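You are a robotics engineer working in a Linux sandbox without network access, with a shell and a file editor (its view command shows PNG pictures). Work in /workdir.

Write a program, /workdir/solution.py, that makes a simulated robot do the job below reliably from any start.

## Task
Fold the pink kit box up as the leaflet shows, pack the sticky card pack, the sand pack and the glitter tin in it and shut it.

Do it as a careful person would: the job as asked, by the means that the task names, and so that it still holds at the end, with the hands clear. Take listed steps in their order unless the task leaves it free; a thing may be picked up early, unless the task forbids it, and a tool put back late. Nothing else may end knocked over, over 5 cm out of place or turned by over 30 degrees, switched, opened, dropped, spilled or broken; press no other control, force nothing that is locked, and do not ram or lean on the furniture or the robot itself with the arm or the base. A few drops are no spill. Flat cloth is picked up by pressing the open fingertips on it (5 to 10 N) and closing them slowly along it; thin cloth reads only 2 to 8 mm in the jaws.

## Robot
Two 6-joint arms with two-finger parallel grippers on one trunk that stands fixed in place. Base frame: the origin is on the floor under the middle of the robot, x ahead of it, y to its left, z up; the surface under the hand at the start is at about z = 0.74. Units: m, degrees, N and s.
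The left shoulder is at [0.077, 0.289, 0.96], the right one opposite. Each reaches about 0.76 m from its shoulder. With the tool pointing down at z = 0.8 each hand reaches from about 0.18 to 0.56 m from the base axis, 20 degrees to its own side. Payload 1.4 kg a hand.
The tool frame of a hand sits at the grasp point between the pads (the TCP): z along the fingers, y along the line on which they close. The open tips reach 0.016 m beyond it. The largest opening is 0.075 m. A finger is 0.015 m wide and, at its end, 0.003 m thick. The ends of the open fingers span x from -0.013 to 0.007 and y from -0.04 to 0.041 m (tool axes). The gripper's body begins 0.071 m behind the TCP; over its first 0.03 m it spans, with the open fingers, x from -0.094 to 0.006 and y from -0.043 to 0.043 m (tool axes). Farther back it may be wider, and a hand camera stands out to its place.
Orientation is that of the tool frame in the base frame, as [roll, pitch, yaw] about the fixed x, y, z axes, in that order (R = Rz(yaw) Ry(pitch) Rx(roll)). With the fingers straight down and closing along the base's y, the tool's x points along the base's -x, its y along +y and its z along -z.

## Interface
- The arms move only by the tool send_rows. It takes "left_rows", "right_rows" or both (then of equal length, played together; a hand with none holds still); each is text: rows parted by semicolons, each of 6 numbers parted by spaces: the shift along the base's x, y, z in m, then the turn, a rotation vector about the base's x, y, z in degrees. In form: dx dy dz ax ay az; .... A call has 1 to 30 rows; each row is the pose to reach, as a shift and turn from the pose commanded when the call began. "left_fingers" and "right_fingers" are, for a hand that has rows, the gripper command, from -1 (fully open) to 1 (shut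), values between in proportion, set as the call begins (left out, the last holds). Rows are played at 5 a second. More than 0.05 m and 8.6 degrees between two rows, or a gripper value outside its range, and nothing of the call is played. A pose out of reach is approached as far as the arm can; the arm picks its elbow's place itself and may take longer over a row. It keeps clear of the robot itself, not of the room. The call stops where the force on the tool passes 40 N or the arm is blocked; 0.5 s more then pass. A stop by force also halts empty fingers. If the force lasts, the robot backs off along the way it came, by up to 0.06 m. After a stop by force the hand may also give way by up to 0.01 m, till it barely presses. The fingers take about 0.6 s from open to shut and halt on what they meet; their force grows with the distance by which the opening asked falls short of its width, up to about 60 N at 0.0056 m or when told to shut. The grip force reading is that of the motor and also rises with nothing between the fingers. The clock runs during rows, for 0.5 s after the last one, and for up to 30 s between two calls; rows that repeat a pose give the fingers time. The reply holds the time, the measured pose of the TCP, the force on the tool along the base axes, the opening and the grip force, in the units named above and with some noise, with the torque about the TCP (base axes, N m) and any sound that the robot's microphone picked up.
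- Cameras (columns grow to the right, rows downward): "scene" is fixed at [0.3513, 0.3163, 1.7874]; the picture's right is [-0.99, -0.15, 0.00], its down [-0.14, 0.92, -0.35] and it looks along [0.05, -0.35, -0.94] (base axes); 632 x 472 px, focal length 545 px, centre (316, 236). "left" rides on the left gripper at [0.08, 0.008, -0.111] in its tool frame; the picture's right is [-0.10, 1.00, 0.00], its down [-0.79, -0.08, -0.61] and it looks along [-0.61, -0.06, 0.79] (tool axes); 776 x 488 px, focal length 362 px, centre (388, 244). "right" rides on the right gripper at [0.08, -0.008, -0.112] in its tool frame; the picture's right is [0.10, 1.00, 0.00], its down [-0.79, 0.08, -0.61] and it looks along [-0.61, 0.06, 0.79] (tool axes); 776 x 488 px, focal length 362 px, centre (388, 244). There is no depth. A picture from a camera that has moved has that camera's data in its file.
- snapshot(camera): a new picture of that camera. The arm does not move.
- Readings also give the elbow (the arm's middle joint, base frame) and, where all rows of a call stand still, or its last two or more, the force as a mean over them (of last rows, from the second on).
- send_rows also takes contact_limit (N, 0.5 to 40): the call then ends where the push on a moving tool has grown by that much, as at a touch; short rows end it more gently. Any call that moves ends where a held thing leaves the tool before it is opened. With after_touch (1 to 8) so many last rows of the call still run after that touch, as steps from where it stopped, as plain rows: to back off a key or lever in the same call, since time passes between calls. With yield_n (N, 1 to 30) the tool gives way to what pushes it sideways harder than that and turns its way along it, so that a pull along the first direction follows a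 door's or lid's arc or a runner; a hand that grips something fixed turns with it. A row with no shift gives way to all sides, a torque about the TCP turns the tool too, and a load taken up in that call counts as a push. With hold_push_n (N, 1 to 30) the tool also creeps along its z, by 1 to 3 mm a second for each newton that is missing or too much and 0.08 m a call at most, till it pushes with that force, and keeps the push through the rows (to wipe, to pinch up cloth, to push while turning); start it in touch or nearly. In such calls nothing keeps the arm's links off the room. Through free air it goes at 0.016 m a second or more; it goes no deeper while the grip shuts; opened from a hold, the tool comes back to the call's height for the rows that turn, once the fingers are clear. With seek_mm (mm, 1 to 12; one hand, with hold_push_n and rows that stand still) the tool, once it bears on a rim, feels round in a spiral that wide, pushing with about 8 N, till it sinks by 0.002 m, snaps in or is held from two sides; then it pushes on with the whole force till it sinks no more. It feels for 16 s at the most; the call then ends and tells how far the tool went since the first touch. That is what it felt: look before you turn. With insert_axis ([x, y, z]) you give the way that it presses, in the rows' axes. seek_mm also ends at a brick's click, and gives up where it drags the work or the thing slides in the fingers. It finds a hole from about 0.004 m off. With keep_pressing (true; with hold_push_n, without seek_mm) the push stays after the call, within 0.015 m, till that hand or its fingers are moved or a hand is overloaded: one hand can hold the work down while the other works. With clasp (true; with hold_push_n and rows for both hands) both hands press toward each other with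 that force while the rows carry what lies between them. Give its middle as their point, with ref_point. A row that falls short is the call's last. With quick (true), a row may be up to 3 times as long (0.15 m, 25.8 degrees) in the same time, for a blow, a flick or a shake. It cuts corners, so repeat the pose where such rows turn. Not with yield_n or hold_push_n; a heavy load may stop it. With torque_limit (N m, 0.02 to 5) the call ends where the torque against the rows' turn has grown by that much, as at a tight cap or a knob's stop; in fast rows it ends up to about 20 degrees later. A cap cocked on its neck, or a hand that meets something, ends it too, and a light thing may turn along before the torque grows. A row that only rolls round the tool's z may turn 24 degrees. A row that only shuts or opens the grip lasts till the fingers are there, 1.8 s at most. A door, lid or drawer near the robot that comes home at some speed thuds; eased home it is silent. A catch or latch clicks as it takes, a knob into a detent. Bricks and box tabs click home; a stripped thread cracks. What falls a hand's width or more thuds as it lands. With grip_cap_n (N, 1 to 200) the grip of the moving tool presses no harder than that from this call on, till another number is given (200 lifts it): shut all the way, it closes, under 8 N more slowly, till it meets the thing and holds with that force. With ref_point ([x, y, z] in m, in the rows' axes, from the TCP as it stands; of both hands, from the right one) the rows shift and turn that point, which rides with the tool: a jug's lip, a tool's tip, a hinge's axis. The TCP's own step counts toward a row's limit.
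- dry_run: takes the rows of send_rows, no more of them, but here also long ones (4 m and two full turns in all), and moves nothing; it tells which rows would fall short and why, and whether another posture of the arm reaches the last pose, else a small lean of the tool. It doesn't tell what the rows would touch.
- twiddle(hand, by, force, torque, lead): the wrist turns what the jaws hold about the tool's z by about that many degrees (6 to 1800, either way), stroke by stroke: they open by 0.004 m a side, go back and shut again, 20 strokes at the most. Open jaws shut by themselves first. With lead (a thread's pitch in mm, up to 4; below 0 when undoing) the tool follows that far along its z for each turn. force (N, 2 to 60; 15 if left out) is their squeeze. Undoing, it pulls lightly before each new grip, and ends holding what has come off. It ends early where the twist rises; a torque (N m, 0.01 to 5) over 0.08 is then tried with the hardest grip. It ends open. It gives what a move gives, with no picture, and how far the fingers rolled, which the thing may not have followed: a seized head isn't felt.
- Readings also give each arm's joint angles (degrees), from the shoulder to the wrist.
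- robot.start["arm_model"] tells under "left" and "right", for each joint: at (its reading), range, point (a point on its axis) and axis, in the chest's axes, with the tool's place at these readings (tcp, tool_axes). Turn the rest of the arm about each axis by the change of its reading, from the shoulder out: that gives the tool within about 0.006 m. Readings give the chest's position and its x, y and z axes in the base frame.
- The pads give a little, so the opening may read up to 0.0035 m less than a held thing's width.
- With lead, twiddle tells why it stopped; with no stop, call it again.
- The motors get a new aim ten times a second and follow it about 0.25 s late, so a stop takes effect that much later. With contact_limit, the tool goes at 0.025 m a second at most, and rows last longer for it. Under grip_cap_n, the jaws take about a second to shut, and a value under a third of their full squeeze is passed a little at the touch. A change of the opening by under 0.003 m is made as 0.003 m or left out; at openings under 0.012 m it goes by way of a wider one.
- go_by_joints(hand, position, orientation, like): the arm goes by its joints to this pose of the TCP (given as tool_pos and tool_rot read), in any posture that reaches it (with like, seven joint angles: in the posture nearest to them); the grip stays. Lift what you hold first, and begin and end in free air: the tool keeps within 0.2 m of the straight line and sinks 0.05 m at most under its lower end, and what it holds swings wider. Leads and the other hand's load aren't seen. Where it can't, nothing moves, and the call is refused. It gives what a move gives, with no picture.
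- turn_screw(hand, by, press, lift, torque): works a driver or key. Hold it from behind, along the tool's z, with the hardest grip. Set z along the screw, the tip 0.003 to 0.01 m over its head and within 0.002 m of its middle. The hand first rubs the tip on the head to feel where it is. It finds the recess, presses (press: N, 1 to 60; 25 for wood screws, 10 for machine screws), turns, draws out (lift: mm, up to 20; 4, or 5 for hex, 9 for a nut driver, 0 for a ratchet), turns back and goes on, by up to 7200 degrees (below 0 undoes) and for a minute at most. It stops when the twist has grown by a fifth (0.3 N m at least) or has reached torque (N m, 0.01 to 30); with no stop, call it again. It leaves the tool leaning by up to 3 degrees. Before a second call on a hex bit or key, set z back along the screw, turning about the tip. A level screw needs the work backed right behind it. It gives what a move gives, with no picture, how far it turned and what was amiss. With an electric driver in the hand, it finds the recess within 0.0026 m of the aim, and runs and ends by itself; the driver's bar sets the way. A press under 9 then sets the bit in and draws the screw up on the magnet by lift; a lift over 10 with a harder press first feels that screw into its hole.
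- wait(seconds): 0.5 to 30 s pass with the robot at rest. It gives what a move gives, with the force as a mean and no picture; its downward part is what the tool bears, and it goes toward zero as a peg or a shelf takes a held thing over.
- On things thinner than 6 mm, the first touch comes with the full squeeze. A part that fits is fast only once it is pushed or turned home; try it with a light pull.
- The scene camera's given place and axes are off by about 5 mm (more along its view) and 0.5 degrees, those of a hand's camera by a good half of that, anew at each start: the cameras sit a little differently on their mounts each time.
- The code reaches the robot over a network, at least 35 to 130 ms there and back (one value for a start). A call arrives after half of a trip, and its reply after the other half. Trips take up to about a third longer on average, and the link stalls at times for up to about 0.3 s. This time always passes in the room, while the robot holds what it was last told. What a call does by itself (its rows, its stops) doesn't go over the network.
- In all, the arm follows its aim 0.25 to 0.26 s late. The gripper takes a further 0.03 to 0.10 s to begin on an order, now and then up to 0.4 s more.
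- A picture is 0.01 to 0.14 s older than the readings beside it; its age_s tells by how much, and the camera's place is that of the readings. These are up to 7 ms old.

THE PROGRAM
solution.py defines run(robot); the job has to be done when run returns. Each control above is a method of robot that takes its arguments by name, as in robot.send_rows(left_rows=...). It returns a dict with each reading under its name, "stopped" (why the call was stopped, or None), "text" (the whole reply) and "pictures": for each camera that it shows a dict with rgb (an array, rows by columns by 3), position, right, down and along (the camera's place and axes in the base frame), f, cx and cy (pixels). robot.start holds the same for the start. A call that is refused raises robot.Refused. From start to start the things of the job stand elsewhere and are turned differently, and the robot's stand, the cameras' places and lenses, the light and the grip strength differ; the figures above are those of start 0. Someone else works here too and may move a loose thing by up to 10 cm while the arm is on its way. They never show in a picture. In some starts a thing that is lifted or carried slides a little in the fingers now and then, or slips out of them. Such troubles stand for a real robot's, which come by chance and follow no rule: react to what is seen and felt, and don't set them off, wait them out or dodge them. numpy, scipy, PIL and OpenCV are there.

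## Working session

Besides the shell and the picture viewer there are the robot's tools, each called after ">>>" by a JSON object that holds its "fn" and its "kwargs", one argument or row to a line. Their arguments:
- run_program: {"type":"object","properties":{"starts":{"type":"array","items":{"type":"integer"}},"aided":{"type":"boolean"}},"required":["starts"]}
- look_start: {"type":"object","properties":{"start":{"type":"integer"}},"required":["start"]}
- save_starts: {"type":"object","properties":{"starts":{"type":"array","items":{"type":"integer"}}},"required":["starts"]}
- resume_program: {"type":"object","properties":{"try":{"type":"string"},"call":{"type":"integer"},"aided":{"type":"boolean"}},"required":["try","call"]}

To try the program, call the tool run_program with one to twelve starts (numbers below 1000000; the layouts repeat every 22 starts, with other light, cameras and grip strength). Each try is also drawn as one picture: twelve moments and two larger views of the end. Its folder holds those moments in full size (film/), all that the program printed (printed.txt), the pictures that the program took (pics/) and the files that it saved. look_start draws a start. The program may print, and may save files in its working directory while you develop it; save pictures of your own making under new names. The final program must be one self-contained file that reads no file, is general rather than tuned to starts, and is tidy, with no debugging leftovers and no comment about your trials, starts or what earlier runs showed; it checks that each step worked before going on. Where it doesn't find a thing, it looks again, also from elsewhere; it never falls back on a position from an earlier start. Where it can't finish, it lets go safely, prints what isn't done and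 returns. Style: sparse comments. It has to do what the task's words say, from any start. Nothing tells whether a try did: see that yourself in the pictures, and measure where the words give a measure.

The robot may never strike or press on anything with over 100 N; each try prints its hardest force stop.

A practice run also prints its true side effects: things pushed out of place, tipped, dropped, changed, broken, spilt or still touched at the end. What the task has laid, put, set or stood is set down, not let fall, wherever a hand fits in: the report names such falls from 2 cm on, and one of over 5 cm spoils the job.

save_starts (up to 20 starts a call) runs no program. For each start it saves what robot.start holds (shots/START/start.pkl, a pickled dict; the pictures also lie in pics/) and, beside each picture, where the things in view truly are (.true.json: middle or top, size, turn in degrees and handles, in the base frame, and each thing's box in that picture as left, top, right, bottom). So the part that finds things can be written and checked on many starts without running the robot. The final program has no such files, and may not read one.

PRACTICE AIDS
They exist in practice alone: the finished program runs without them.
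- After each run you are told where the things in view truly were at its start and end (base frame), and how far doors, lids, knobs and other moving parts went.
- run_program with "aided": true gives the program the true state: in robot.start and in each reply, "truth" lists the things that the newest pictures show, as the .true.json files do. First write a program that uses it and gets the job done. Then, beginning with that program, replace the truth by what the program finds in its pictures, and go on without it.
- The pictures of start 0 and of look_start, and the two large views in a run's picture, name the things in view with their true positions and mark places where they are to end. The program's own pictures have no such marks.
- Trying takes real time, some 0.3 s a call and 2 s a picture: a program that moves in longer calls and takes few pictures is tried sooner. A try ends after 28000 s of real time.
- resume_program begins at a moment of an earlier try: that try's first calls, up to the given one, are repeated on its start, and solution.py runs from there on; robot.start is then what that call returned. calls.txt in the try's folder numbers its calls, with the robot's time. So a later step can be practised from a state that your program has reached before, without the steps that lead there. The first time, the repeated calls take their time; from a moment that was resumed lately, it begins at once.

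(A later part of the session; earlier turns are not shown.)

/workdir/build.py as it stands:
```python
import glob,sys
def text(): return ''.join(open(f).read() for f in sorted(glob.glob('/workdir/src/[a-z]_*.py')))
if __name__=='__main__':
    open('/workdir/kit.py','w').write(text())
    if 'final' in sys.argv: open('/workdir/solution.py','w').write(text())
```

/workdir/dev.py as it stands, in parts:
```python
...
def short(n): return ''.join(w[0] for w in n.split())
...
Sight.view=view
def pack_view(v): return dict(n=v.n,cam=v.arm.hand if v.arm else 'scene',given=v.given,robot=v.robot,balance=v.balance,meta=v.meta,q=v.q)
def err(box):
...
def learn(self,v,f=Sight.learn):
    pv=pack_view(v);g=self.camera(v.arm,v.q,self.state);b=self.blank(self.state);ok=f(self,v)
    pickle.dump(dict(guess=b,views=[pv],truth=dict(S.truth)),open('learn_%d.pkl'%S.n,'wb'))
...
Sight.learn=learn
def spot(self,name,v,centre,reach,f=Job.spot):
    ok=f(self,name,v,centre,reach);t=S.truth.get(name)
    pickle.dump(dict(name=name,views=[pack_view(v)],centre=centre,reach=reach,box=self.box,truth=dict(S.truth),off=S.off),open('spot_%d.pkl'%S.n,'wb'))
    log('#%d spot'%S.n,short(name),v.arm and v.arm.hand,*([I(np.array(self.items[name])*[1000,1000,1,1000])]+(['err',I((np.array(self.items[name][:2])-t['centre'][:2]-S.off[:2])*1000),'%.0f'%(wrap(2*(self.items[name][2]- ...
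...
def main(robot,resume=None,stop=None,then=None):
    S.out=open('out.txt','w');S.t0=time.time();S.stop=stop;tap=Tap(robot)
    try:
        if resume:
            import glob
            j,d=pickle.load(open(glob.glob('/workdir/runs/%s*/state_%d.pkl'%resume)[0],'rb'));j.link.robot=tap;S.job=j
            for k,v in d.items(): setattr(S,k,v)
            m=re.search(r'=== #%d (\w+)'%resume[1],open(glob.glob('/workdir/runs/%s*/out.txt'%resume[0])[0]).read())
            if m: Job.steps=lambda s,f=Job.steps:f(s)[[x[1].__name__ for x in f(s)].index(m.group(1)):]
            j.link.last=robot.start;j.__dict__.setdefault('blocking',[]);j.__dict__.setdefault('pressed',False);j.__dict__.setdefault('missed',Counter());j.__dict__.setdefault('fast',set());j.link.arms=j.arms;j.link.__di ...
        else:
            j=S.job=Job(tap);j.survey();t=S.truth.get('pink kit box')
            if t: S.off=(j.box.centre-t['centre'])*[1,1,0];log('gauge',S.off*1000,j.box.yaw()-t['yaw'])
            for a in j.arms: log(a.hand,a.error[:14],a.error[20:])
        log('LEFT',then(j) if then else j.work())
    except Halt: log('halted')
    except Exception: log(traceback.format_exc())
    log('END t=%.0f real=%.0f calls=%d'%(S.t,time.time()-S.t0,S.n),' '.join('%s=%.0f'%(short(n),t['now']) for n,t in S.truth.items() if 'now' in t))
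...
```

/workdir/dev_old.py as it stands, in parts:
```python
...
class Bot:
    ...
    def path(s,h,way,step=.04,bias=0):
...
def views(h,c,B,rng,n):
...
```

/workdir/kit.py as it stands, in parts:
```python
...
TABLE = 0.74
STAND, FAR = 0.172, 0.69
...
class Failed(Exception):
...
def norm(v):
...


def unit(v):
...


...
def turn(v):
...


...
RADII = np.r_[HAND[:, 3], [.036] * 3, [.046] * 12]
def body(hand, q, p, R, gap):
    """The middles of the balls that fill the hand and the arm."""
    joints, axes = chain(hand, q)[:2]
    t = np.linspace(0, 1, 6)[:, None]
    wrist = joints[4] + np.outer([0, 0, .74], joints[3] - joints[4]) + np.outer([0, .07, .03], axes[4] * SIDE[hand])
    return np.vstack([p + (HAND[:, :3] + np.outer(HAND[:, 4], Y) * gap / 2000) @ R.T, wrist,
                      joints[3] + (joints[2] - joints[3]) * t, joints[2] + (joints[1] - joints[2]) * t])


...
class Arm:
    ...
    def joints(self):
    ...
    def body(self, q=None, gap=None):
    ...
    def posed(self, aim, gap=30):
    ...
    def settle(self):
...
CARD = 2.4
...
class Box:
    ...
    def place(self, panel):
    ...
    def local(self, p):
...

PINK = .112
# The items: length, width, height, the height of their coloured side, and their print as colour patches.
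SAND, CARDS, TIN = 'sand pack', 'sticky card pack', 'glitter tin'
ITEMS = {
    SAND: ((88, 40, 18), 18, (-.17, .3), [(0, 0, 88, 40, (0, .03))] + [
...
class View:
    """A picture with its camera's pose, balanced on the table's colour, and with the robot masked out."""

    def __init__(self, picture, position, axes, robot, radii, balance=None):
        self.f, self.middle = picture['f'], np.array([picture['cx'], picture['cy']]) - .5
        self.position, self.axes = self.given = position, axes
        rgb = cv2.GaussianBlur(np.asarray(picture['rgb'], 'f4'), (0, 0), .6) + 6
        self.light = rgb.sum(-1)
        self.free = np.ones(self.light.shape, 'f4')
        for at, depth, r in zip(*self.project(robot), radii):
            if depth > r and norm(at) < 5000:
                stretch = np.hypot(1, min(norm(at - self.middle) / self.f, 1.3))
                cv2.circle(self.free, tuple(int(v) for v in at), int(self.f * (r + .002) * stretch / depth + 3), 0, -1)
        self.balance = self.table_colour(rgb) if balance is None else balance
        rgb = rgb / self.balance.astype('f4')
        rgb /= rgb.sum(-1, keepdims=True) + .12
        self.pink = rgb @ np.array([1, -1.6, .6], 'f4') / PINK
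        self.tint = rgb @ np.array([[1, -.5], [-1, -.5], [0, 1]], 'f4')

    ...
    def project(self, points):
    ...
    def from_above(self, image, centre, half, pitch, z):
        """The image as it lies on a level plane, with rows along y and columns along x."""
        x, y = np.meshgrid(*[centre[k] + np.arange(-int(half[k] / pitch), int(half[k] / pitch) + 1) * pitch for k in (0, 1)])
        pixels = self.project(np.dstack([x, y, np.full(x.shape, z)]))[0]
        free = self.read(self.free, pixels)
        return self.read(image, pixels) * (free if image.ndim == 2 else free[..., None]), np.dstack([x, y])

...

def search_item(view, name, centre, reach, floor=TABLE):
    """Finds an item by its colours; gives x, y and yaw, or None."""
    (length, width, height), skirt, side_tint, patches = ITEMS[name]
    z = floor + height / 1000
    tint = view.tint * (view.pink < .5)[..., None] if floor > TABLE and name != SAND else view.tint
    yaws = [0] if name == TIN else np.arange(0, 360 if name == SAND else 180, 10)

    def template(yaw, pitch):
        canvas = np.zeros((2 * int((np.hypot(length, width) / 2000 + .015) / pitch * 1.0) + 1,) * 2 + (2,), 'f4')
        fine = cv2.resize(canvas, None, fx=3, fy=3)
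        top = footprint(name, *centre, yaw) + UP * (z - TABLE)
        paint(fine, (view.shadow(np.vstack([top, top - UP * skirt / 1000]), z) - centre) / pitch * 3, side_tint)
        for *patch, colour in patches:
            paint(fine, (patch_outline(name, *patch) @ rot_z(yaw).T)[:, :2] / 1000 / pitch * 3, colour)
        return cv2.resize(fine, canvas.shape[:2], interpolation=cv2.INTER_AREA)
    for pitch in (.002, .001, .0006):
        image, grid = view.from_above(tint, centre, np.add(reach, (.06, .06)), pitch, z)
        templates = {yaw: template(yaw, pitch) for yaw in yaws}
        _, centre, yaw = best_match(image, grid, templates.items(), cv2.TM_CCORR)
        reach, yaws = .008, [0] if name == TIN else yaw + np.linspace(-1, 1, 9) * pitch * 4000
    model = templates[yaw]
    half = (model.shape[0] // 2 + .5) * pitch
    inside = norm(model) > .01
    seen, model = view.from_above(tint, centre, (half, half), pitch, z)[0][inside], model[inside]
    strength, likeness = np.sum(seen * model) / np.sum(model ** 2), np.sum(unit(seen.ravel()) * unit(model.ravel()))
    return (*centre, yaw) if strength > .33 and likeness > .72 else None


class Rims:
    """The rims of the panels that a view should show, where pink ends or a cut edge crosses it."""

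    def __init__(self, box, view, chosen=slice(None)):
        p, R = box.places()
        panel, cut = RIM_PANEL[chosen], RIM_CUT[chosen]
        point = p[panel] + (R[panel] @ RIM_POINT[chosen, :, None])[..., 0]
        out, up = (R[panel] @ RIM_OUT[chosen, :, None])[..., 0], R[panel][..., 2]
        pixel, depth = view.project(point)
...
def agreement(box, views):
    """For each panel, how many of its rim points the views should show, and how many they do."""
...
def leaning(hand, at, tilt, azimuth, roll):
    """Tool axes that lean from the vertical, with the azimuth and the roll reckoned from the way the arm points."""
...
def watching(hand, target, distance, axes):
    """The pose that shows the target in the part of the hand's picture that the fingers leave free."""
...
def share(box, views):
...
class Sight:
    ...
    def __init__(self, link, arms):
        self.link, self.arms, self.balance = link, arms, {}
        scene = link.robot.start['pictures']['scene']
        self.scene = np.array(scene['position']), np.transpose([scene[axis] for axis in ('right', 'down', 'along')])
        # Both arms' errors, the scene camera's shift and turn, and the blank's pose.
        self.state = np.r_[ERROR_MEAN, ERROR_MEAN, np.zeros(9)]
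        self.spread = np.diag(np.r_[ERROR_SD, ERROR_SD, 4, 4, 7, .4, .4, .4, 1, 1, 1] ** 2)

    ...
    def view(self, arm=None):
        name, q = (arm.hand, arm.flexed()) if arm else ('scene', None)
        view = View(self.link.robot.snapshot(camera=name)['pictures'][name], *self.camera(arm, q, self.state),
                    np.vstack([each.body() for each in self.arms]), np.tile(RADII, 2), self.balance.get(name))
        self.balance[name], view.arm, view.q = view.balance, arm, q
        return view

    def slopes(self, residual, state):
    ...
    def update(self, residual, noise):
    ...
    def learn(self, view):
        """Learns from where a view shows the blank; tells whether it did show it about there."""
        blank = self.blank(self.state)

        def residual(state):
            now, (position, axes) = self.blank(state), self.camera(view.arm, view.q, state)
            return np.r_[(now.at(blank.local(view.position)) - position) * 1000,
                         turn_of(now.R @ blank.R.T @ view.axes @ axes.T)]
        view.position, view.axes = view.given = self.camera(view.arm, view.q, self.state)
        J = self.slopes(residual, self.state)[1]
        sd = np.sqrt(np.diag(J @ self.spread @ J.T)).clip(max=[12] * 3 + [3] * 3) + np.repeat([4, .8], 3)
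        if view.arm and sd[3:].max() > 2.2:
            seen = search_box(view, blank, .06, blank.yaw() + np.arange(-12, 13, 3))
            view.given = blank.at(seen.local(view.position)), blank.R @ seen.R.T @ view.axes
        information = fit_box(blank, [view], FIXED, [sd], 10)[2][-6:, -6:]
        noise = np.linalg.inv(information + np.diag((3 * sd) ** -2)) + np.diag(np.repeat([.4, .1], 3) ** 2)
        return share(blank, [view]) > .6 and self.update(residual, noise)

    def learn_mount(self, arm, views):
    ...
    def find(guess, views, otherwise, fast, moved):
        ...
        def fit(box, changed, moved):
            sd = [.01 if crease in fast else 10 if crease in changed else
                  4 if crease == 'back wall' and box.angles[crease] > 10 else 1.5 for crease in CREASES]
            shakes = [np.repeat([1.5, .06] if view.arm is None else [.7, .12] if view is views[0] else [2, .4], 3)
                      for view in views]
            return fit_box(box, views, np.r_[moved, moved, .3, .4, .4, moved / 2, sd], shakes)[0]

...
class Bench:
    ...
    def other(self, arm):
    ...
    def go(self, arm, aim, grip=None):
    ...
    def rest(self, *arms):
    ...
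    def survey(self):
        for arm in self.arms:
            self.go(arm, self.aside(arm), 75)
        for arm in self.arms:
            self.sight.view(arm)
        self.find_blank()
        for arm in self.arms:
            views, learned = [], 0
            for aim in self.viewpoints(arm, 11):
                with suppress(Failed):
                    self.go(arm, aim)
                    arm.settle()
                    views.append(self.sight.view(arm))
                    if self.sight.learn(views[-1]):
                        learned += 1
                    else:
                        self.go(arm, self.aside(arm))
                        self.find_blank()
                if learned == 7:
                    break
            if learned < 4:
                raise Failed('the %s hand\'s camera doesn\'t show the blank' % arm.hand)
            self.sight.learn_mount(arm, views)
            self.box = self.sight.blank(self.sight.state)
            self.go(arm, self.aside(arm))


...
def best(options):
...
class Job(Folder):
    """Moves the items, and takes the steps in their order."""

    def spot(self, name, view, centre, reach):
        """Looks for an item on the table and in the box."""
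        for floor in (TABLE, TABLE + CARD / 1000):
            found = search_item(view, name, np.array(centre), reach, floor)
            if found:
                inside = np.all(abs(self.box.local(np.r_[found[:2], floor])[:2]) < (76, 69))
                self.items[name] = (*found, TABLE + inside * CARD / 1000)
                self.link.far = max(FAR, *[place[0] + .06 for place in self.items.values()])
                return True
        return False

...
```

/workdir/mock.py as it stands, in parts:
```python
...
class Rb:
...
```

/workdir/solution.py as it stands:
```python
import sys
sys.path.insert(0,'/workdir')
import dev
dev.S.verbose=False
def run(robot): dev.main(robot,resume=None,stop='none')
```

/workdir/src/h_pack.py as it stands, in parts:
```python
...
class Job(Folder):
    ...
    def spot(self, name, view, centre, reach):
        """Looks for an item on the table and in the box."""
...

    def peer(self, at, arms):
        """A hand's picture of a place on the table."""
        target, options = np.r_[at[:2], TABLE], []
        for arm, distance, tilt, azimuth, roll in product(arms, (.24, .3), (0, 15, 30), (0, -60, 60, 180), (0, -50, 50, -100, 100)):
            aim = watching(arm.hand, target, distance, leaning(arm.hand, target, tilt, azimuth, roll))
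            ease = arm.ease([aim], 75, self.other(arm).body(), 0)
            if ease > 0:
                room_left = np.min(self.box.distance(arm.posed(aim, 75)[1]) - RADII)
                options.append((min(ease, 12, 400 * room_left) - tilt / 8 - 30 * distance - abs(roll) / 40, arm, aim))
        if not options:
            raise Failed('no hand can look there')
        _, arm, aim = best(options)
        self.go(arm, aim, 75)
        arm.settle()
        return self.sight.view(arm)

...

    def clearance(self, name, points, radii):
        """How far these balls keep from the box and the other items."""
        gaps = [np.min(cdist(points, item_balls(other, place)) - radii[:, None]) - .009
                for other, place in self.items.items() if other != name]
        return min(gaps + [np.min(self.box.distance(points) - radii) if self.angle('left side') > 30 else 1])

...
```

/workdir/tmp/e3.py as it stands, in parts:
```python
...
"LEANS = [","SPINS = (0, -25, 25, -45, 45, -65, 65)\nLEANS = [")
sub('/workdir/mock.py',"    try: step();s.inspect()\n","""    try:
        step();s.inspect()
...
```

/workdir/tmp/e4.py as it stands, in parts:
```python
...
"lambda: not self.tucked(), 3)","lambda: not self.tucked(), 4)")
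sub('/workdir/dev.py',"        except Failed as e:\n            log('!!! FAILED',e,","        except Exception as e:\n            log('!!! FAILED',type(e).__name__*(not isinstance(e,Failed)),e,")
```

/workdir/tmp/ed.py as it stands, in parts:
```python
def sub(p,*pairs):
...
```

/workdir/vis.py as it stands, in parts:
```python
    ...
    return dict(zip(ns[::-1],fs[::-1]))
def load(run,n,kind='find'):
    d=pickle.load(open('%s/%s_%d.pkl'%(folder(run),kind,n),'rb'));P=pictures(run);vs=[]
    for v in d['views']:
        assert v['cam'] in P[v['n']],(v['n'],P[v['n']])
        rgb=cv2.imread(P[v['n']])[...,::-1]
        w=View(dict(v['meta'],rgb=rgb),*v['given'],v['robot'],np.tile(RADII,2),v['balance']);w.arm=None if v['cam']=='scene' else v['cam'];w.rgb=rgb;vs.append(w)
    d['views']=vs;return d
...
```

View /workdir/tmp/a.png

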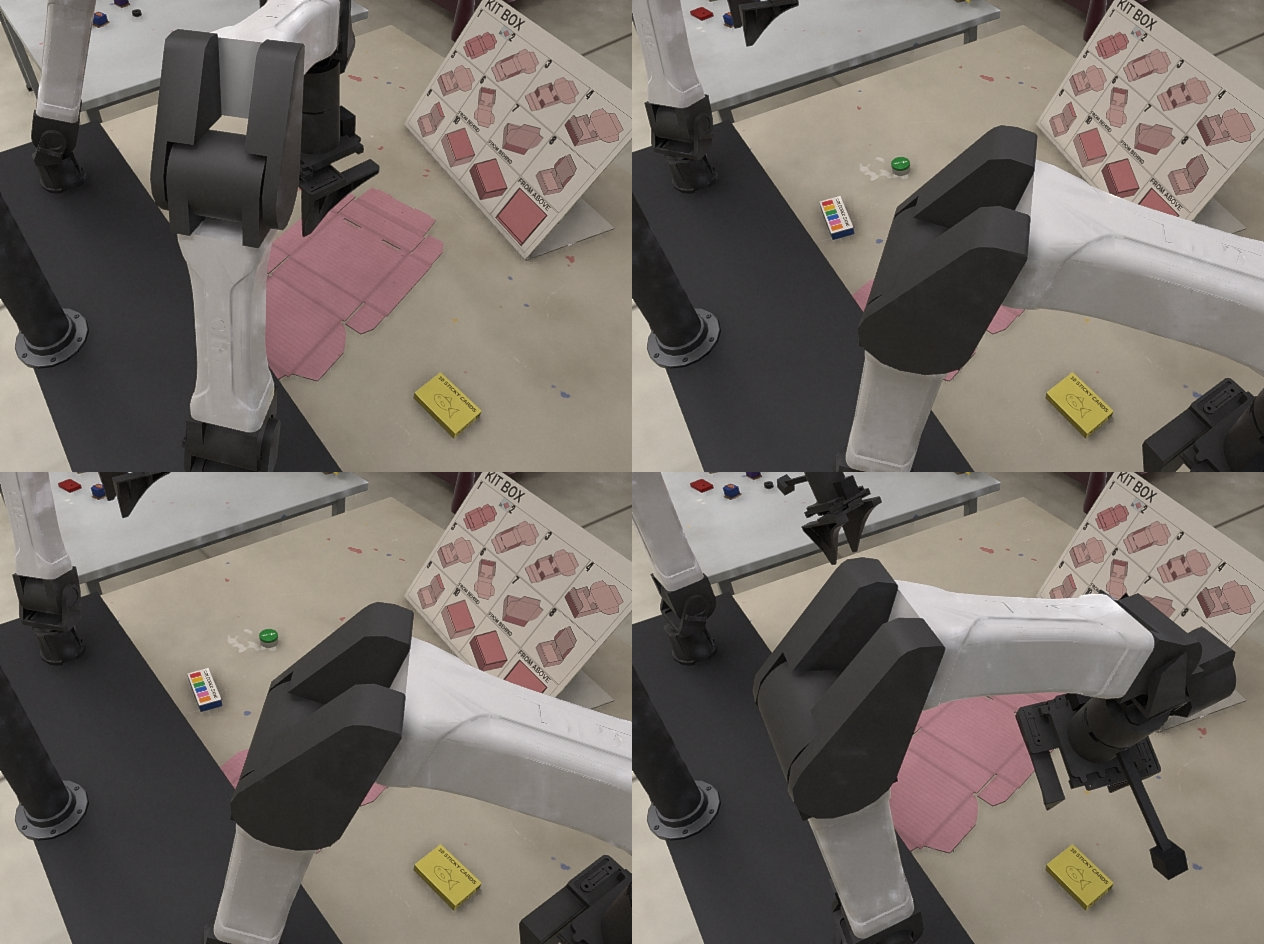

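```bash
cd /workdir; cat tmp/ed.py; cat > tmp/e1.py <<'X'
import sys;sys.path.insert(0,'/workdir/tmp')
from ed import sub
sub('c_eye','''PINK = .112
''','''PINK = .112
# The arms' balls as they hide things in a picture; the elbows' housings stand out.
HIDING = np.tile(np.r_[RADII[:-12], np.linspace(.05, .085, 6), np.linspace(.07, .05, 6)], 2)
''',
'def __init__(self, picture, position, axes, robot, radii, balance=None):','def __init__(self, picture, position, axes, robot, balance=None):',
'zip(*self.project(robot), radii)','zip(*self.project(robot), HIDING)',
'''def search_item(view, name, centre, reach, floor=TABLE):
    """Finds an item by its colours; gives x, y and yaw, or None."""''','''def search_item(view, name, centre, reach, floor=TABLE, hidden=0):
    """Finds an item by its colours, of which this part may be out of view; gives x, y and yaw, or None."""''',
'''    seen, model = view.from_above(tint, centre, (half, half), pitch, z)[0][inside], model[inside]
''','''    seen, free = [view.from_above(each, centre, (half, half), pitch, z)[0][inside] for each in (tint, view.free)]
    model = model[inside]
    if np.sum(free @ model ** 2) > (1 - hidden) * np.sum(model ** 2):
        model = model * free[:, None]
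''',
'/ pitch * 1.0)','/ pitch)')
sub('e_sight','self.link, self.arms, self.balance = link, arms, {}','self.link, self.arms, self.balance, self.evidence = link, arms, {}, Counter()',
'''np.vstack([each.body() for each in self.arms]), np.tile(RADII, 2), self.balance.get(name))
        self.balance[name], view.arm, view.q = view.balance, arm, q
        return view
''','''np.vstack([each.body() for each in self.arms]), self.balance.get(name))
        self.balance[name], view.arm, view.q = view.balance, arm, q
        view.shake = (2, .4) if arm else (1.5, .06) if self.knows_scene() else (8, .5)
        return view

    def knows_scene(self):
        return self.evidence[None] > 100
''',
'''        return share(blank, [view]) > .6 and self.update(residual, noise)
''','''        if share(blank, [view]) < .6 or not self.update(residual, noise):
            return False
        self.evidence[view.arm] += agreement(blank, [view])[1].sum()
        return True
''',
'''            shakes = [np.repeat([1.5, .06] if view.arm is None else [.7, .12] if view is views[0] else [2, .4], 3)
                      for view in views]
''','''            shakes = [np.repeat((.7, .12) if view.arm and view is views[0] else view.shake, 3) for view in views]
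''')
sub('f_bench','''                        learned += 1
                    else:
''','''                        learned += 1
                        if not self.sight.knows_scene():
                            self.sight.learn(self.sight.view())
                    else:
''')
sub('h_pack',('    def peer(self, at, arms):','    def clearance('),'''    def peer(self, at):
        """A hand's picture of a place on the table."""
        arm, target, options = self.nearest(at), np.r_[at[:2], TABLE], []
        self.rest(self.other(arm))
        for distance, tilt, azimuth, roll in product((.24, .3), (0, 15, 30), (0, -60, 60, 180), (0, -50, 50, -100, 100)):
            aim = watching(arm.hand, target, distance, leaning(arm.hand, target, tilt, azimuth, roll))
            ease = arm.ease([aim], 75, self.other(arm).body(), 0)
            if ease > 0:
                room_left = np.min(self.box.distance(arm.posed(aim, 75)[1]) - RADII)
                options.append((min(ease, 12, 400 * room_left) - tilt / 8 - 30 * distance - abs(roll) / 40, aim))
        if not options:
            raise Failed('no hand can look there')
        self.go(arm, best(options)[1], 75)
        arm.settle()
        return self.sight.view(arm)

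    def nearest(self, at):
        return self.left if at[1] > -.05 else self.right

    def guesses(self, name):
        """Where to look for an item: at its last place, where the scene camera glimpses it, and all over the table."""
        if name in self.items:
            yield self.items.pop(name)
        for pose in (self.resting, self.aside):
            for arm in self.arms:
                self.go(arm, pose(arm))
            if at := search_item(self.sight.view(), name, np.array([.44, 0]), (.26, .56), hidden=.7):
                yield at
        yield from ((x, y) for y in (.28, .14, .42, -.3, -.16, -.44, 0) for x in (.3, .43, .56))

    def locate(self, name):
        """Finds an item, and ends with a close look straight at it."""
        for at in self.guesses(name):
            with suppress(Failed):
                for _ in range(3):
                    view, aimed = self.peer(at), np.array(at[:2])
                    at = search_item(view, name, aimed, .16, hidden=.7) or search_item(view, name, aimed, .16, TABLE + CARD / 1000, .7)
                    if at is None:
                        break
                    if norm(at[:2] - aimed) < .06 and self.spot(name, view, at[:2], .02):
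                        return
        raise Failed('the %s isn\\'t seen' % name)

    def clearance(''')
X
python3 tmp/e1.py; grep -n "def clearance" -A2 src/h_pack.py; grep -n "View(" *.py tmp/*.py | grep -v "^kit\|^dev_\|core"
```

```text
def sub(p,*pairs):
    p='/workdir/src/'+p+('' if p.endswith('.py') else '.py') if '/' not in p else p
    s=open(p).read()
    for a,b in zip(pairs[::2],pairs[1::2]):
        if isinstance(a,tuple): i=s.index(a[0]);k=s.index(a[1],i) if a[1] else len(s);s=s[:i]+b+s[k:]
        else:
            assert s.count(a)==1,(p,a,s.count(a));s=s.replace(a,b)
    open(p,'w').write(s)
80:    def clearance(    def clearance(self, name, points, radii):
81-        """How far these balls keep from the box and the other items."""
82-        gaps = [np.min(cdist(points, item_balls(other, place)) - radii[:, None]) - .009
vis.py:16:        w=View(dict(v['meta'],rgb=rgb),*v['given'],v['robot'],np.tile(RADII,2),v['balance']);w.arm=None if v['cam']=='scene' else v['cam'];w.rgb=rgb;vs.append(w)
tmp/kit_old.py:1089:        view = View(self.link.robot.snapshot(camera=name)['pictures'][name], *self.camera(arm, q, self.state),
tmp/m.py:9:    v=View(p,np.array(p['position']),ax,np.zeros((0,3)),[])
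```

```bash
cd /workdir; cat > tmp/e1.py <<'X'
import sys;sys.path.insert(0,'/workdir/tmp')
from ed import sub
sub('c_eye','def search_item(view, name, centre, reach, floor=TABLE, hidden=0):','def match_item(view, name, centre, reach, floor, hidden):',
'''class Rims:''','''def search_item(view, name, centre, reach, hidden=0):
    """Looks for an item on the table, then on the card."""
    centre = np.array(centre[:2], float)
    return match_item(view, name, centre, reach, TABLE, hidden) or match_item(view, name, centre, reach, TABLE + CARD / 1000, hidden)


class Rims:''')
sub('h_pack','    def clearance(    def clearance(','    def clearance(',
('    def spot(','    def peer('),'''    def spot(self, name, view, centre, reach):
        """Notes an item's place if the view shows it plainly."""
        found = search_item(view, name, centre, reach)
        if found:
            inside = np.all(abs(self.box.local(np.r_[found[:2], TABLE])[:2]) < (76, 69))
            self.items[name] = (*found, TABLE + inside * CARD / 1000)
            self.link.far = max(FAR, *[place[0] + .06 for place in self.items.values()])
        return bool(found)

''',
('    def guesses(','    def clearance('),'''    def guesses(self, name):
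        """Where to look for an item: at its last place, where the scene camera glimpses it, and all over the table."""
        last = self.items.pop(name, None)
        if last:
            yield last
        for pose in (self.resting, self.aside):
            for arm in self.arms:
                self.go(arm, pose(arm))
            if at := search_item(self.sight.view(), name, (.44, 0), (.26, .56), hidden=.7):
                yield at
        yield from sorted(product((.3, .43, .56), np.arange(-.5, .45, .15)),
                          key=lambda at: norm(np.subtract(at, (last or (.4, .2))[:2])))

    def locate(self, name):
        """Finds an item, and ends with a close look straight at it."""
        for at in self.guesses(name):
            with suppress(Failed):
                for _ in range(3):
                    view, aimed = self.peer(at), np.array(at[:2])
                    at = search_item(view, name, aimed, .16, hidden=.7)
                    if at is None:
                        break
                    if norm(at[:2] - aimed) < .06 and self.spot(name, view, at, .02):
                        return
        raise Failed('the %s isn\\'t seen' % name)

''')
sub('/workdir/vis.py',"v['robot'],np.tile(RADII,2),v['balance']);","v['robot'],v['balance']);w.shake=v.get('shake',(1.5,.06) if v['cam']=='scene' else (2,.4));")
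sub('/workdir/dev.py',"meta=v.meta,q=v.q)","meta=v.meta,q=v.q,shake=v.shake)","j.link.last=robot.start;","j.link.last=robot.start;j.sight.__dict__.setdefault('evidence',Counter({None:200}));")
X
python3 tmp/e1.py; python3 build.py; cat > tmp/sr.py <<'X'
import sys
sys.path.insert(0,'/workdir')
from vis import *
for R in sorted(glob.glob('/workdir/runs/%s*'%sys.argv[1])):
    run=os.path.basename(R);out=[]
    for f in sorted(glob.glob(R+'/spot_*.pkl'),key=lambda f:int(re.findall(r'(\d+).pkl',f)[0]))[:22]:
        n=int(re.findall(r'(\d+).pkl',f)[0])
        d=load(run,n,'spot');v=d['views'][0];t=d['truth'].get(d['name'])
        if not t: continue
        reach=d['reach'] if v.arm is None else .16
        g=search_item(v,d['name'],d['centre'],reach,.7)
        e=g and norm(np.array(g[:2])-t['centre'][:2]-d['off'][:2])*1000
        px=v.project(np.array(t['centre']))[0]
        inr=np.all(abs(np.array(t['centre'][:2])-d['centre'][:2])<np.add(reach,.04))
        s=g and search_item(v,d['name'],g,.02)
        if g is None and inr or g and (e>(6 if v.arm else 30) or not s): out.append('%d:%s/%s:%s%s'%(n,short(d['name']),(v.arm or 's')[0],'none' if g is None else '%.0f'%e,'' if s or not g else 'G'))
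    print(run,*out,flush=True)
X
timeout 560 python3 tmp/sr.py 094
```

```text
094_start45
094_start46
094_start47
094_start48
094_start49
094_start54 108:scp/s:none 118:scp/l:7
094_start55
094_start57
094_start58
094_start61 67:sp/s:none 72:sp/l:4G 97:sp/l:none 120:sp/s:none 125:sp/l:3G 150:sp/l:none
094_start62 65:sp/s:none 136:gt/l:7 599:scp/r:none
094_start64 68:sp/s:none 100:scp/s:none 146:gt/s:none
```

```bash
cd /workdir; cat > tmp/spl.py <<'X'
import sys
sys.path.insert(0,'/workdir')
from vis import *
ims=[]
for a in sys.argv[1:]:
    run,n=a.split(':')
    d=load(run,int(n),'spot');v=d['views'][0]
    im=np.clip(v.rgb[...,::-1]*1.1,0,255).astype('u1');im[v.free<.5]=im[v.free<.5]*[.5,.5,.9]
    t=d['truth'].get(d['name'])
    if t: cv2.circle(im,tuple(int(x) for x in v.project(np.array(t['centre']))[0]),30,(0,255,0),1)
    ims.append(cv2.resize(im,(540,380)))
    print(n,d['name'],d['centre'],d['reach'],search_item(v,d['name'],d['centre'],d['reach'],.7),t and t['centre'],v.balance)
while len(ims)%3: ims.append(ims[0]*0)
cv2.imwrite('/workdir/tmp/a.png',np.vstack([np.hstack(ims[i:i+3]) for i in range(0,len(ims),3)]))
X
python3 tmp/spl.py 094_start64:68 094_start64:100 094_start61:67 094_start62:65 094_start54:108 094_start62:599
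```

```text
68 sand pack (0.44, 0) (0.26, 0.56) None [0.249, 0.199, 0.749] [171.3 161.5 145.7]
100 sticky card pack (0.44, 0) (0.26, 0.56) None [0.363, -0.315, 0.748] [171.3 161.5 145.7]
67 sand pack (0.44, 0) (0.26, 0.56) None [0.451, 0.235, 0.749] [171.  161.9 143.1]
65 sand pack (0.44, 0) (0.26, 0.56) None [0.411, 0.198, 0.749] [159.8 150.1 130.2]
108 sticky card pack (0.44, 0) (0.26, 0.56) None [0.284, -0.226, 0.748] [194.  187.3 172.3]
599 sticky card pack (np.float64(0.375), np.float64(-0.454)) 0.12 None [0.372, -0.37, 0.748] [181.7 172.1 149. ]
```

View /workdir/tmp/a.png

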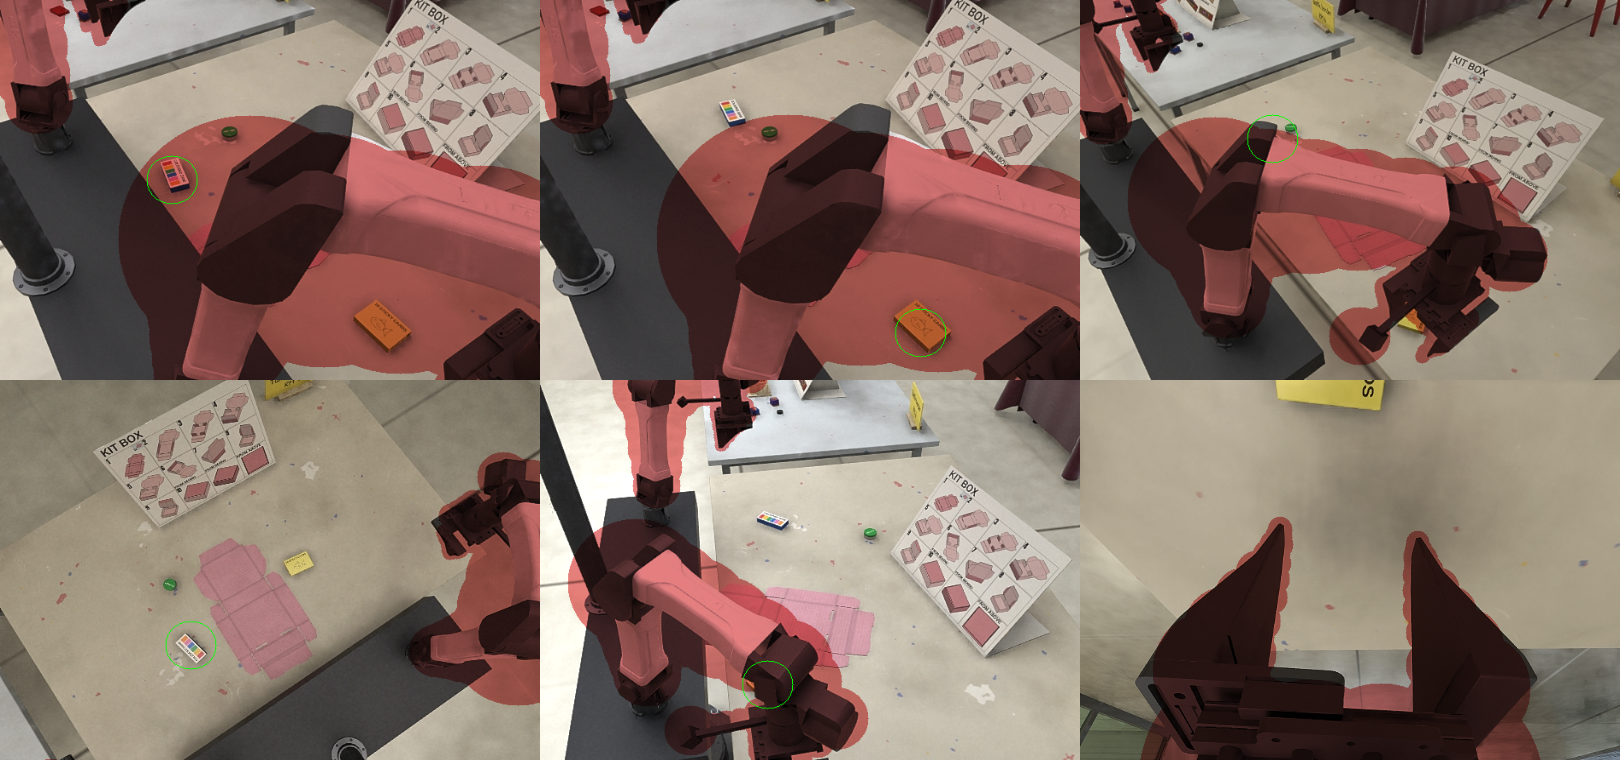

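```bash
cd /workdir; cat > tmp/e1.py <<'X'
import sys;sys.path.insert(0,'/workdir/tmp')
from ed import sub
sub('c_eye',"""# The arms' balls as they hide things in a picture; the elbows' housings stand out.
HIDING = np.tile(np.r_[RADII[:-12], np.linspace(.05, .085, 6), np.linspace(.07, .05, 6)], 2)
""",'','zip(*self.project(robot), HIDING)','zip(*self.project(robot), np.tile(RADII, 2))',
"    return (*centre, yaw) if strength","    global DBG; DBG=(strength,likeness,centre)\n    return (*centre, yaw) if strength")
sub('a_arm',"""joints[3] + (joints[2] - joints[3]) * t, joints[2]""","""joints[3] + forearm * t, joints[2]""",
"""    wrist = joints[4] + np.outer""","""    forearm = turn(axes[2] * 13.8) @ unit(joints[2] - joints[3]) * .21
    wrist = joints[4] + np.outer""")
sub('/workdir/vis.py',"w=View(dict(v['meta'],rgb=rgb),*v['given'],v['robot'],","w=View(dict(v['meta'],rgb=rgb),*v['given'],dogleg(v['robot']),",
"def load(","""def dogleg(r):
    r=r.copy()
    for a in np.split(r,2):
        if norm(a[-7]-a[-6])<1e-6: a[-12:-6]=a[-12]+np.linspace(0,1,6)[:,None]*(turn(unit(np.cross(a[-6]-a[-1],a[-12]-a[-6]))*13.8)@unit(a[-6]-a[-12])*.21)
    return r
def load(""")
X
python3 tmp/e1.py; python3 build.py; python3 tmp/spl.py 094_start64:68 094_start64:100 094_start61:67 094_start62:65 094_start54:108 094_start62:599
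cat > tmp/sr2.py <<'X'
import sys
sys.path.insert(0,'/workdir')
from vis import *
import kit
for R in sorted(glob.glob('/workdir/runs/09[04]*')):
    run=os.path.basename(R);out=[]
    for f in sorted(glob.glob(R+'/spot_*.pkl'),key=lambda f:int(re.findall(r'(\d+).pkl',f)[0]))[:16]:
        n=int(re.findall(r'(\d+).pkl',f)[0])
        if pickle.load(open(f,'rb'))['views'][0]['cam']!='scene': continue
        d=load(run,n,'spot');v=d['views'][0];t=d['truth'].get(d['name'])
        if not t: continue
        g=kit.match_item(v,d['name'],np.array(d['centre']),d['reach'],TABLE,.7);s,l,c=kit.DBG
        out.append('%s %.2f %.2f %s|'%(short(d['name']),s,l,'' if norm(c-t['centre'][:2])<.04 else 'WRONG'))
    print(run,*out,flush=True)
X
python3 tmp/sr2.py
```

```text
68 sand pack (0.44, 0) (0.26, 0.56) (np.float64(0.2604), np.float64(0.2124), np.float64(259.0)) [0.249, 0.199, 0.749] [171.3 161.5 145.7]
100 sticky card pack (0.44, 0) (0.26, 0.56) (np.float64(0.375), np.float64(-0.3044), np.float64(94.0)) [0.363, -0.315, 0.748] [171.3 161.5 145.7]
67 sand pack (0.44, 0) (0.26, 0.56) None [0.451, 0.235, 0.749] [171.  161.9 143.1]
65 sand pack (0.44, 0) (0.26, 0.56) None [0.411, 0.198, 0.749] [159.8 150.1 130.2]
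108 sticky card pack (0.44, 0) (0.26, 0.56) None [0.284, -0.226, 0.748] [194.  187.3 172.3]
599 sticky card pack (np.float64(0.375), np.float64(-0.454)) 0.12 None [0.372, -0.37, 0.748] [181.7 172.1 149. ]
090_start30 sp 0.53 0.85 | scp 0.72 0.98 | gt 0.47 0.93 |
090_start31 sp 0.42 0.83 | scp 0.58 0.99 | gt 0.52 0.94 |
090_start34 sp 0.43 0.84 | scp 0.44 0.99 | gt 0.47 0.94 |
090_start37 sp 0.40 0.86 | scp 0.61 0.98 | gt 0.50 0.94 |
090_start38 sp 0.35 0.84 | scp 0.53 0.99 | gt 0.47 0.94 |
090_start39 sp 0.49 0.82 | scp 0.70 0.98 | gt 0.54 0.94 |
090_start40 sp 0.44 0.82 | scp 0.69 0.98 | gt 0.51 0.94 |
090_start41 sp 0.35 0.81 | scp 0.55 0.99 | gt 0.54 0.94 |
090_start44 sp 0.32 0.79 | scp 0.45 0.99 | gt 0.48 0.95 |
090_start50 sp 0.50 0.86 | scp 0.47 0.99 | gt 0.55 0.95 |
090_start51 sp 0.54 0.89 | scp 0.76 0.97 | gt 0.58 0.94 |
090_start65 sp 0.47 0.82 | scp 0.64 0.98 | gt 0.51 0.94 |
094_start45 sp 0.50 0.85 | scp 0.54 0.98 | gt 0.52 0.94 |
094_start46 sp 0.35 0.83 | scp 0.76 0.99 | gt 0.52 0.94 |
094_start47 sp 0.48 0.81 | scp 0.76 0.98 | gt 0.54 0.94 |
094_start48 sp 0.33 0.76 | scp 0.40 0.99 | gt 0.47 0.94 |
094_start49 sp 0.50 0.85 | scp 0.71 0.99 | gt 0.49 0.94 |
094_start54 sp 0.45 0.88 | scp 0.08 0.18 WRONG| gt 0.54 0.95 |
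094_start55 sp 0.51 0.82 | scp 0.74 0.98 | gt 0.50 0.93 |
094_start57 sp 0.44 0.79 | scp 0.58 0.98 | gt 0.49 0.94 |
094_start58 sp 0.55 0.86 | scp 0.47 0.99 | gt 0.54 0.94 |
094_start61 sp 0.09 0.21 WRONG| sp 0.08 0.21 WRONG|
094_start62 sp 0.33 0.79 | scp 0.51 0.99 | gt 0.51 0.94 |
094_start64 sp 0.54 0.85 | scp 0.74 0.99 | gt 0.56 0.94 |
```

View /workdir/tmp/a.png

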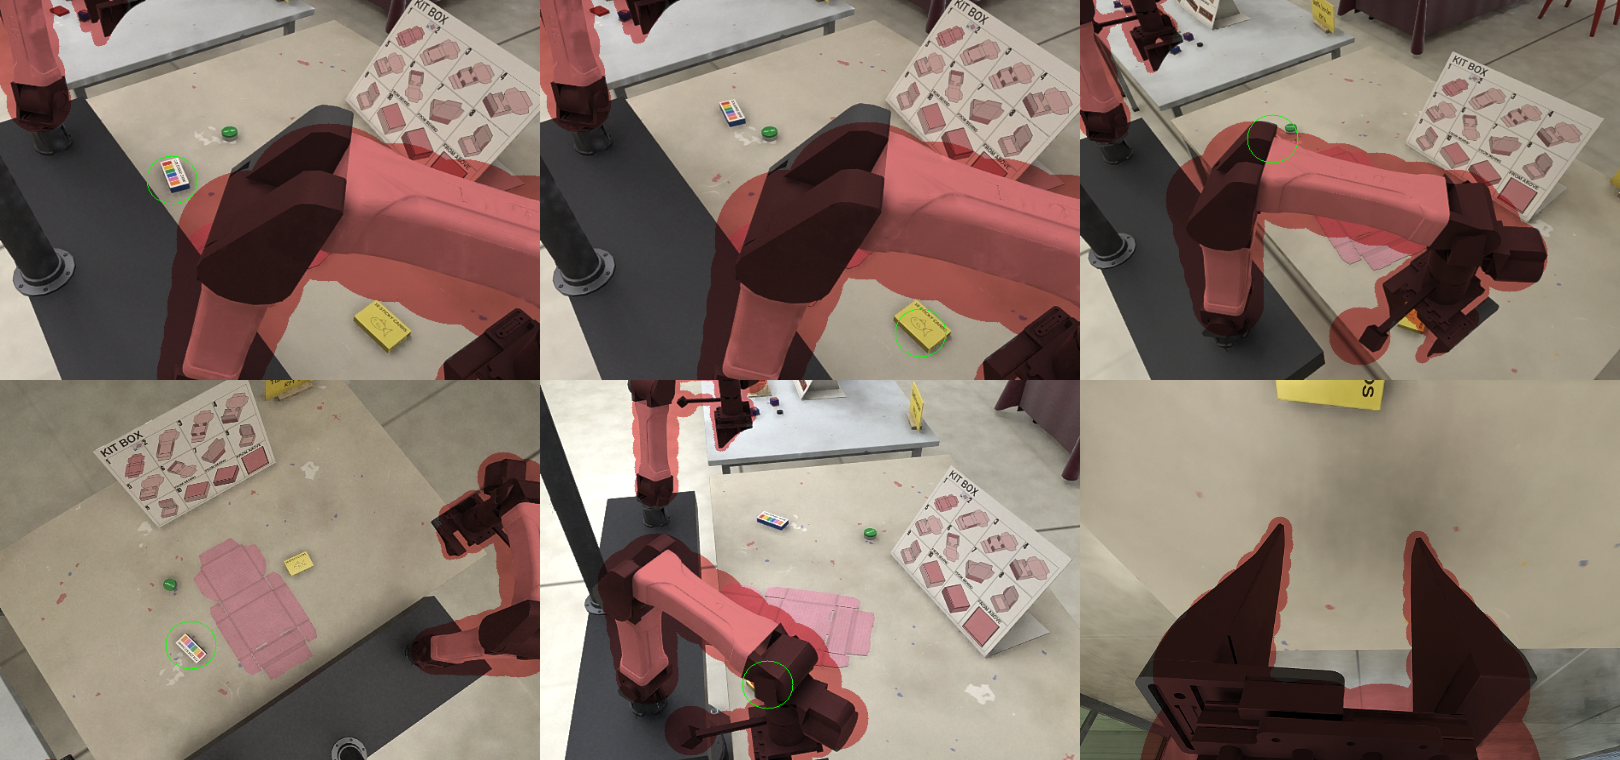

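```bash
cd /workdir; cat > tmp/e1.py <<'X'
import sys;sys.path.insert(0,'/workdir/tmp')
from ed import sub
sub('c_eye',"    global DBG; DBG=(strength,likeness,centre)\n","","strength > .33 and likeness > .72","strength > .23 and likeness > .7")
X
python3 tmp/e1.py; python3 build.py; cat mock.py
```

```text
import sys,pickle,time,traceback,json
sys.path.insert(0,'/workdir')
from kit import *
import kit
np.set_printoptions(precision=2,suppress=True,linewidth=250)
class Rb:
    Refused=KeyError
    def __init__(s,k): s.start=pickle.load(open('/workdir/shots/%d/start.pkl'%(k%22),'rb'))
calls=[0,0];import os;NOISE=int(os.environ.get('NOISE',0))
def play(self,paths,grips=None,holding=False,**o):
    for a,p in paths.items():
        a.command=p[-1]
        if (grips or {}).get(a) is not None: a.g=grips[a]
    calls[0]+=1;calls[1]+=max(map(len,paths.values()))
Link.play=play;Link.wait=lambda s,t:None
Arm.joints=lambda s:getattr(s,'wanted',None) if hasattr(s,'wanted') else np.delete(s.link.last[s.hand+'_joint angles'],2)
Arm.force=lambda s:ZERO;Arm.gap=lambda s:getattr(s,'g',75)
Job.tabs_home=lambda s:s.angle('inner wall')>60;Job.seat_tabs=lambda s:True
Bench.look=lambda s,*a,**k:None;Bench.pinch=lambda s,*a:None
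def land(s,arm,aim): arm.move(aim);return aim
Bench.land=land;Sight.view=lambda s,arm=None:type('V',(),{'arm':arm})
def spot(s,name,v,c,r): s.items[name]=s.real[name];s.link.far=max(FAR,*[p[0]+.06 for p in s.items.values()]);return True
Job.spot=spot
def transfer(s,name,*a,f=Job.transfer): f(s,name,*a);s.real[name]=s.items[name]
Job.transfer=transfer
def draw(s,name,f=Job.draw): f(s,name);s.real[name]=s.items[name];s.notes.append('draw')
Job.draw=draw
def lever(s,g,*a,f=Job.lever): s.notes.append('lever(%s %d %d %d)'%(g.arm.hand[0],g.s,g.camera,g.lean));x=s.box;w=g.arm.where;g.arm.where=lambda:g.arm.aim.p+x.R[:,0]*g.s*.008*(norm(g.arm.aim.force)<1);f(s,g,*a);del g.arm.where
Job.lever=lever
def carry(s,g,goals,f=Job.carry): f(s,g,goals);s.notes.append('%s%d(%.0f %.0f %.0f)%d'%(g.arm.hand[0],g.s,*s.box.centre[:2]*100,s.box.yaw(),len(goals)-1))
Job.carry=carry
def drag(s,*a,f=Job.drag): f(s,*a);s.notes.append('DRAG(%.0f %.0f %.0f)'%(*s.box.centre[:2]*100,s.box.yaw()))
Job.drag=drag
def attempt(s,step):
    t=time.time()
    try:
        step();s.inspect()
        if NOISE:
            r=s.random;x,y,a=s.box.lie();A=dict(s.box.angles)
            for c in('left side','right side'):
                if 10<A[c]<60 and not getattr(s,'nz',{}).get(c)==A[c]: A[c]+=r.uniform(-3,2);s.nz={**getattr(s,'nz',{}),c:A[c]}
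            if step.__name__!='clear_table': s.box=Box.lying(x+r.normal()*.005,y+r.normal()*.005,a+r.normal()*1.5,A)
    except Failed as e:
        s.notes.append('\n  FAIL %s %s'%(e,'>'.join('%s:%d'%(f.name,f.lineno) for f in traceback.extract_tb(e.__traceback__)[1:] if f.filename.endswith('kit.py'))));s.let_go();s.fails+=1
        if s.fails>2: raise
    if time.time()-t>8: s.notes.append('%s %.0fs'%(step.__name__,time.time()-t))
Job.attempt=attempt
def layout(k):
    T={t['name']:t for t in json.load(open('/workdir/shots/%d/pics/000_scene.true.json'%k))['things']}
    for c in('left','right'): T.update({t['name']:t for t in json.load(open('/workdir/shots/%d/pics/000_%s.true.json'%(k,c)))['things']})
    D={SAND:(.4,.3,0),CARDS:(.4,-.3,0),TIN:(.5,.3,0)}
    return (*T['pink kit box']['centre'][:2],T['pink kit box']['yaw']),{n:(*T[n]['centre'][:2],T[n]['yaw'],TABLE) if n in T else (*D[n],TABLE) for n in ITEMS}
def trial(k,box=None,upto=None):
    j=Job(Rb(k));b,j.real=layout(k%22);j.box=Box.lying(*(box or b));j.notes=[];j.fails=0;j.random=np.random.default_rng(NOISE+k);t=time.time();calls[:]=0,0
    if upto: st=j.steps();j.steps=lambda:st[upto[0]:upto[1]]
    try:
        for a in j.arms: j.go(a,j.aside(a))
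        left=j.work()
    except Failed: left='gave up'
    print(k,np.array(box or b),left,calls,'%.0fs'%(time.time()-t),*j.notes,flush=True)
if __name__=='__main__':
    for k in eval(sys.argv[1]): trial(k,upto=eval(sys.argv[2]) if len(sys.argv)>2 else None)
```

```bash
cd /workdir; python3 - <<'X'
import sys;sys.path.insert(0,'/workdir/tmp')
from ed import sub
sub('/workdir/mock.py',"Job.spot=spot\n","Job.spot=spot\nCUR=[None];kit.search_item=lambda v,name,c,r,hidden=0:tuple(CUR[0].real[name][:3])\n","j=Job(Rb(k));","j=CUR[0]=Job(Rb(k));")
X
(python3 mock.py 'range(0,11)' > tmp/m0.txt 2>&1 &  python3 mock.py 'range(11,22)' > tmp/m1.txt 2>&1; wait); cut -c1-100 tmp/m0.txt tmp/m1.txt; grep FAIL tmp/m0.txt tmp/m1.txt
```

```text
0 [  0.51  -0.08 -17.  ] [] [357, 2115] 49s lever(l -1 1 25) l-1(43 -5 60)7 l-1(43 -5 60)0 fold_side
1 [  0.42  -0.04 -92.  ] [] [349, 2047] 27s lever(r 1 -1 0) r1(34 -9 -60)4 r1(34 -1 -120)4 l-1(42 -2
2 [  0.46   0.06 -57.  ] [] [355, 2080] 40s lever(l -1 -1 0) r1(46 6 -57)0 r1(46 6 -57)0 fold_sides 
3 [   0.34   -0.06 -117.  ] [] [356, 2108] 41s DRAG(37 -6 -117) lever(l -1 -1 0) l-1(33 -9 -90)3 fol
4 [  0.51  -0.07 -25.  ] [] [357, 2125] 46s lever(l -1 -1 -12) r-1(34 -5 -60)5 r-1(34 -5 -60)0 fold_
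5 [  0.47   0.08 131.  ] [] [349, 2109] 26s lever(l 1 1 0) l1(43 11 75)5 l1(43 11 120)3 r-1(42 -2 18
6 [  0.47  -0.12 -41.  ] [] [361, 2122] 49s lever(l -1 -1 0) r-1(34 -9 -60)5 r-1(33 -9 -75)1 fold_si
7 [  0.51  -0.12 -10.  ] ['fold the sides', 'fold the ears', 'roll the front wall in', 'press its ta
8 [  0.43   0.01 -87.  ] [] [349, 2103] 24s lever(l -1 -1 0) r1(34 -1 -45)6 r1(34 -1 -120)5 l-1(42 -
9 [  0.41   0.01 -61.  ] [] [349, 2121] 28s lever(l -1 -1 0) r1(34 -5 -60)4 r1(37 -9 -135)5 l-1(42 -
10 [ 0.4  -0.05 69.  ] [] [355, 2115] 24s DRAG(46 -4 69) lever(r -1 1 0) l1(43 -5 60)2 l1(43 -5 120)
11 [ 0.4  -0.17 69.  ] [] [357, 2129] 35s DRAG(46 -12 69) lever(r -1 1 0) r-1(43 -13 120)4 r-1(44 -1
12 [   0.45   -0.12 -113.  ] [] [349, 2130] 30s lever(r 1 -1 0) r1(34 -13 -60)7 r1(34 -13 -120)4 l-1
13 [ 0.4  -0.12 29.  ] [] [371, 2220] 43s DRAG(44 -8 29) lever(r -1 1 -12) DRAG(47 -12 29) r-1(39 -1
14 [   0.48    0.01 -132.  ] [] [340, 2019] 17s lever(r 1 -1 0) r1(39 -1 135)9 r1(39 -1 135)0 r-1(40
15 [ 0.5   0.07 99.  ] [] [340, 2008] 23s lever(l 1 1 0) l1(43 11 90)3 l1(43 11 105)1 r-1(42 -2 180)
16 [  0.35   0.   -87.  ] [] [349, 2071] 27s lever(r 1 -1 0) r1(34 -1 -45)4 r1(34 -1 -120)5 l-1(42 -
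17 [  0.48  -0.17 -11.  ] ['fold the sides', 'fold the ears', 'roll the front wall in', 'press its t
18 [  0.36  -0.02 -93.  ] [] [349, 2071] 26s lever(l -1 -1 0) r1(34 -9 -60)3 r1(34 -1 -120)4 l-1(42 
19 [  0.38  -0.   -74.  ] [] [349, 2089] 28s lever(r 1 -1 0) r1(34 -1 -45)4 r1(34 -1 -120)5 l-1(42 -
20 [  0.42  -0.01 107.  ] [] [355, 2130] 32s DRAG(44 -5 107) lever(l 1 1 0) r-1(43 -9 120)2 r-1(43 -
21 [  0.31  -0.12 -78.  ] [] [355, 2135] 24s DRAG(36 -10 -78) lever(l -1 -1 0) r1(34 -9 -60)2 r1(34 
```

```bash
cd /workdir; grep -E "^(7|17) " tmp/m0.txt tmp/m1.txt | cut -c1-900
```

```text
tmp/m0.txt:7 [  0.51  -0.12 -10.  ] ['fold the sides', 'fold the ears', 'roll the front wall in', 'press its tabs home', 'raise the back wall', 'fold the wings', 'fold the flap', 'pack the items', 'shut the lid', 'press the lid home'] [114, 771] 47s DRAG(45 -8 -28) lever(l -1 -1 -12) DRAG(42 -7 -28) DRAG(39 -7 -28) DRAG(42 -7 -28) DRAG(39 -7 -28) DRAG(42 -7 -28) DRAG(39 -7 -28) DRAG(42 -7 -28)
tmp/m1.txt:17 [  0.48  -0.17 -11.  ] ['fold the sides', 'fold the ears', 'roll the front wall in', 'press its tabs home', 'raise the back wall', 'fold the wings', 'fold the flap', 'pack the items', 'shut the lid', 'press the lid home'] [105, 779] 54s DRAG(44 -14 -28) lever(l -1 -1 -12) DRAG(42 -13 -28) DRAG(39 -13 -28) DRAG(42 -13 -28) DRAG(39 -13 -28) DRAG(42 -13 -28) DRAG(39 -13 -28) DRAG(42 -13 -28)
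```

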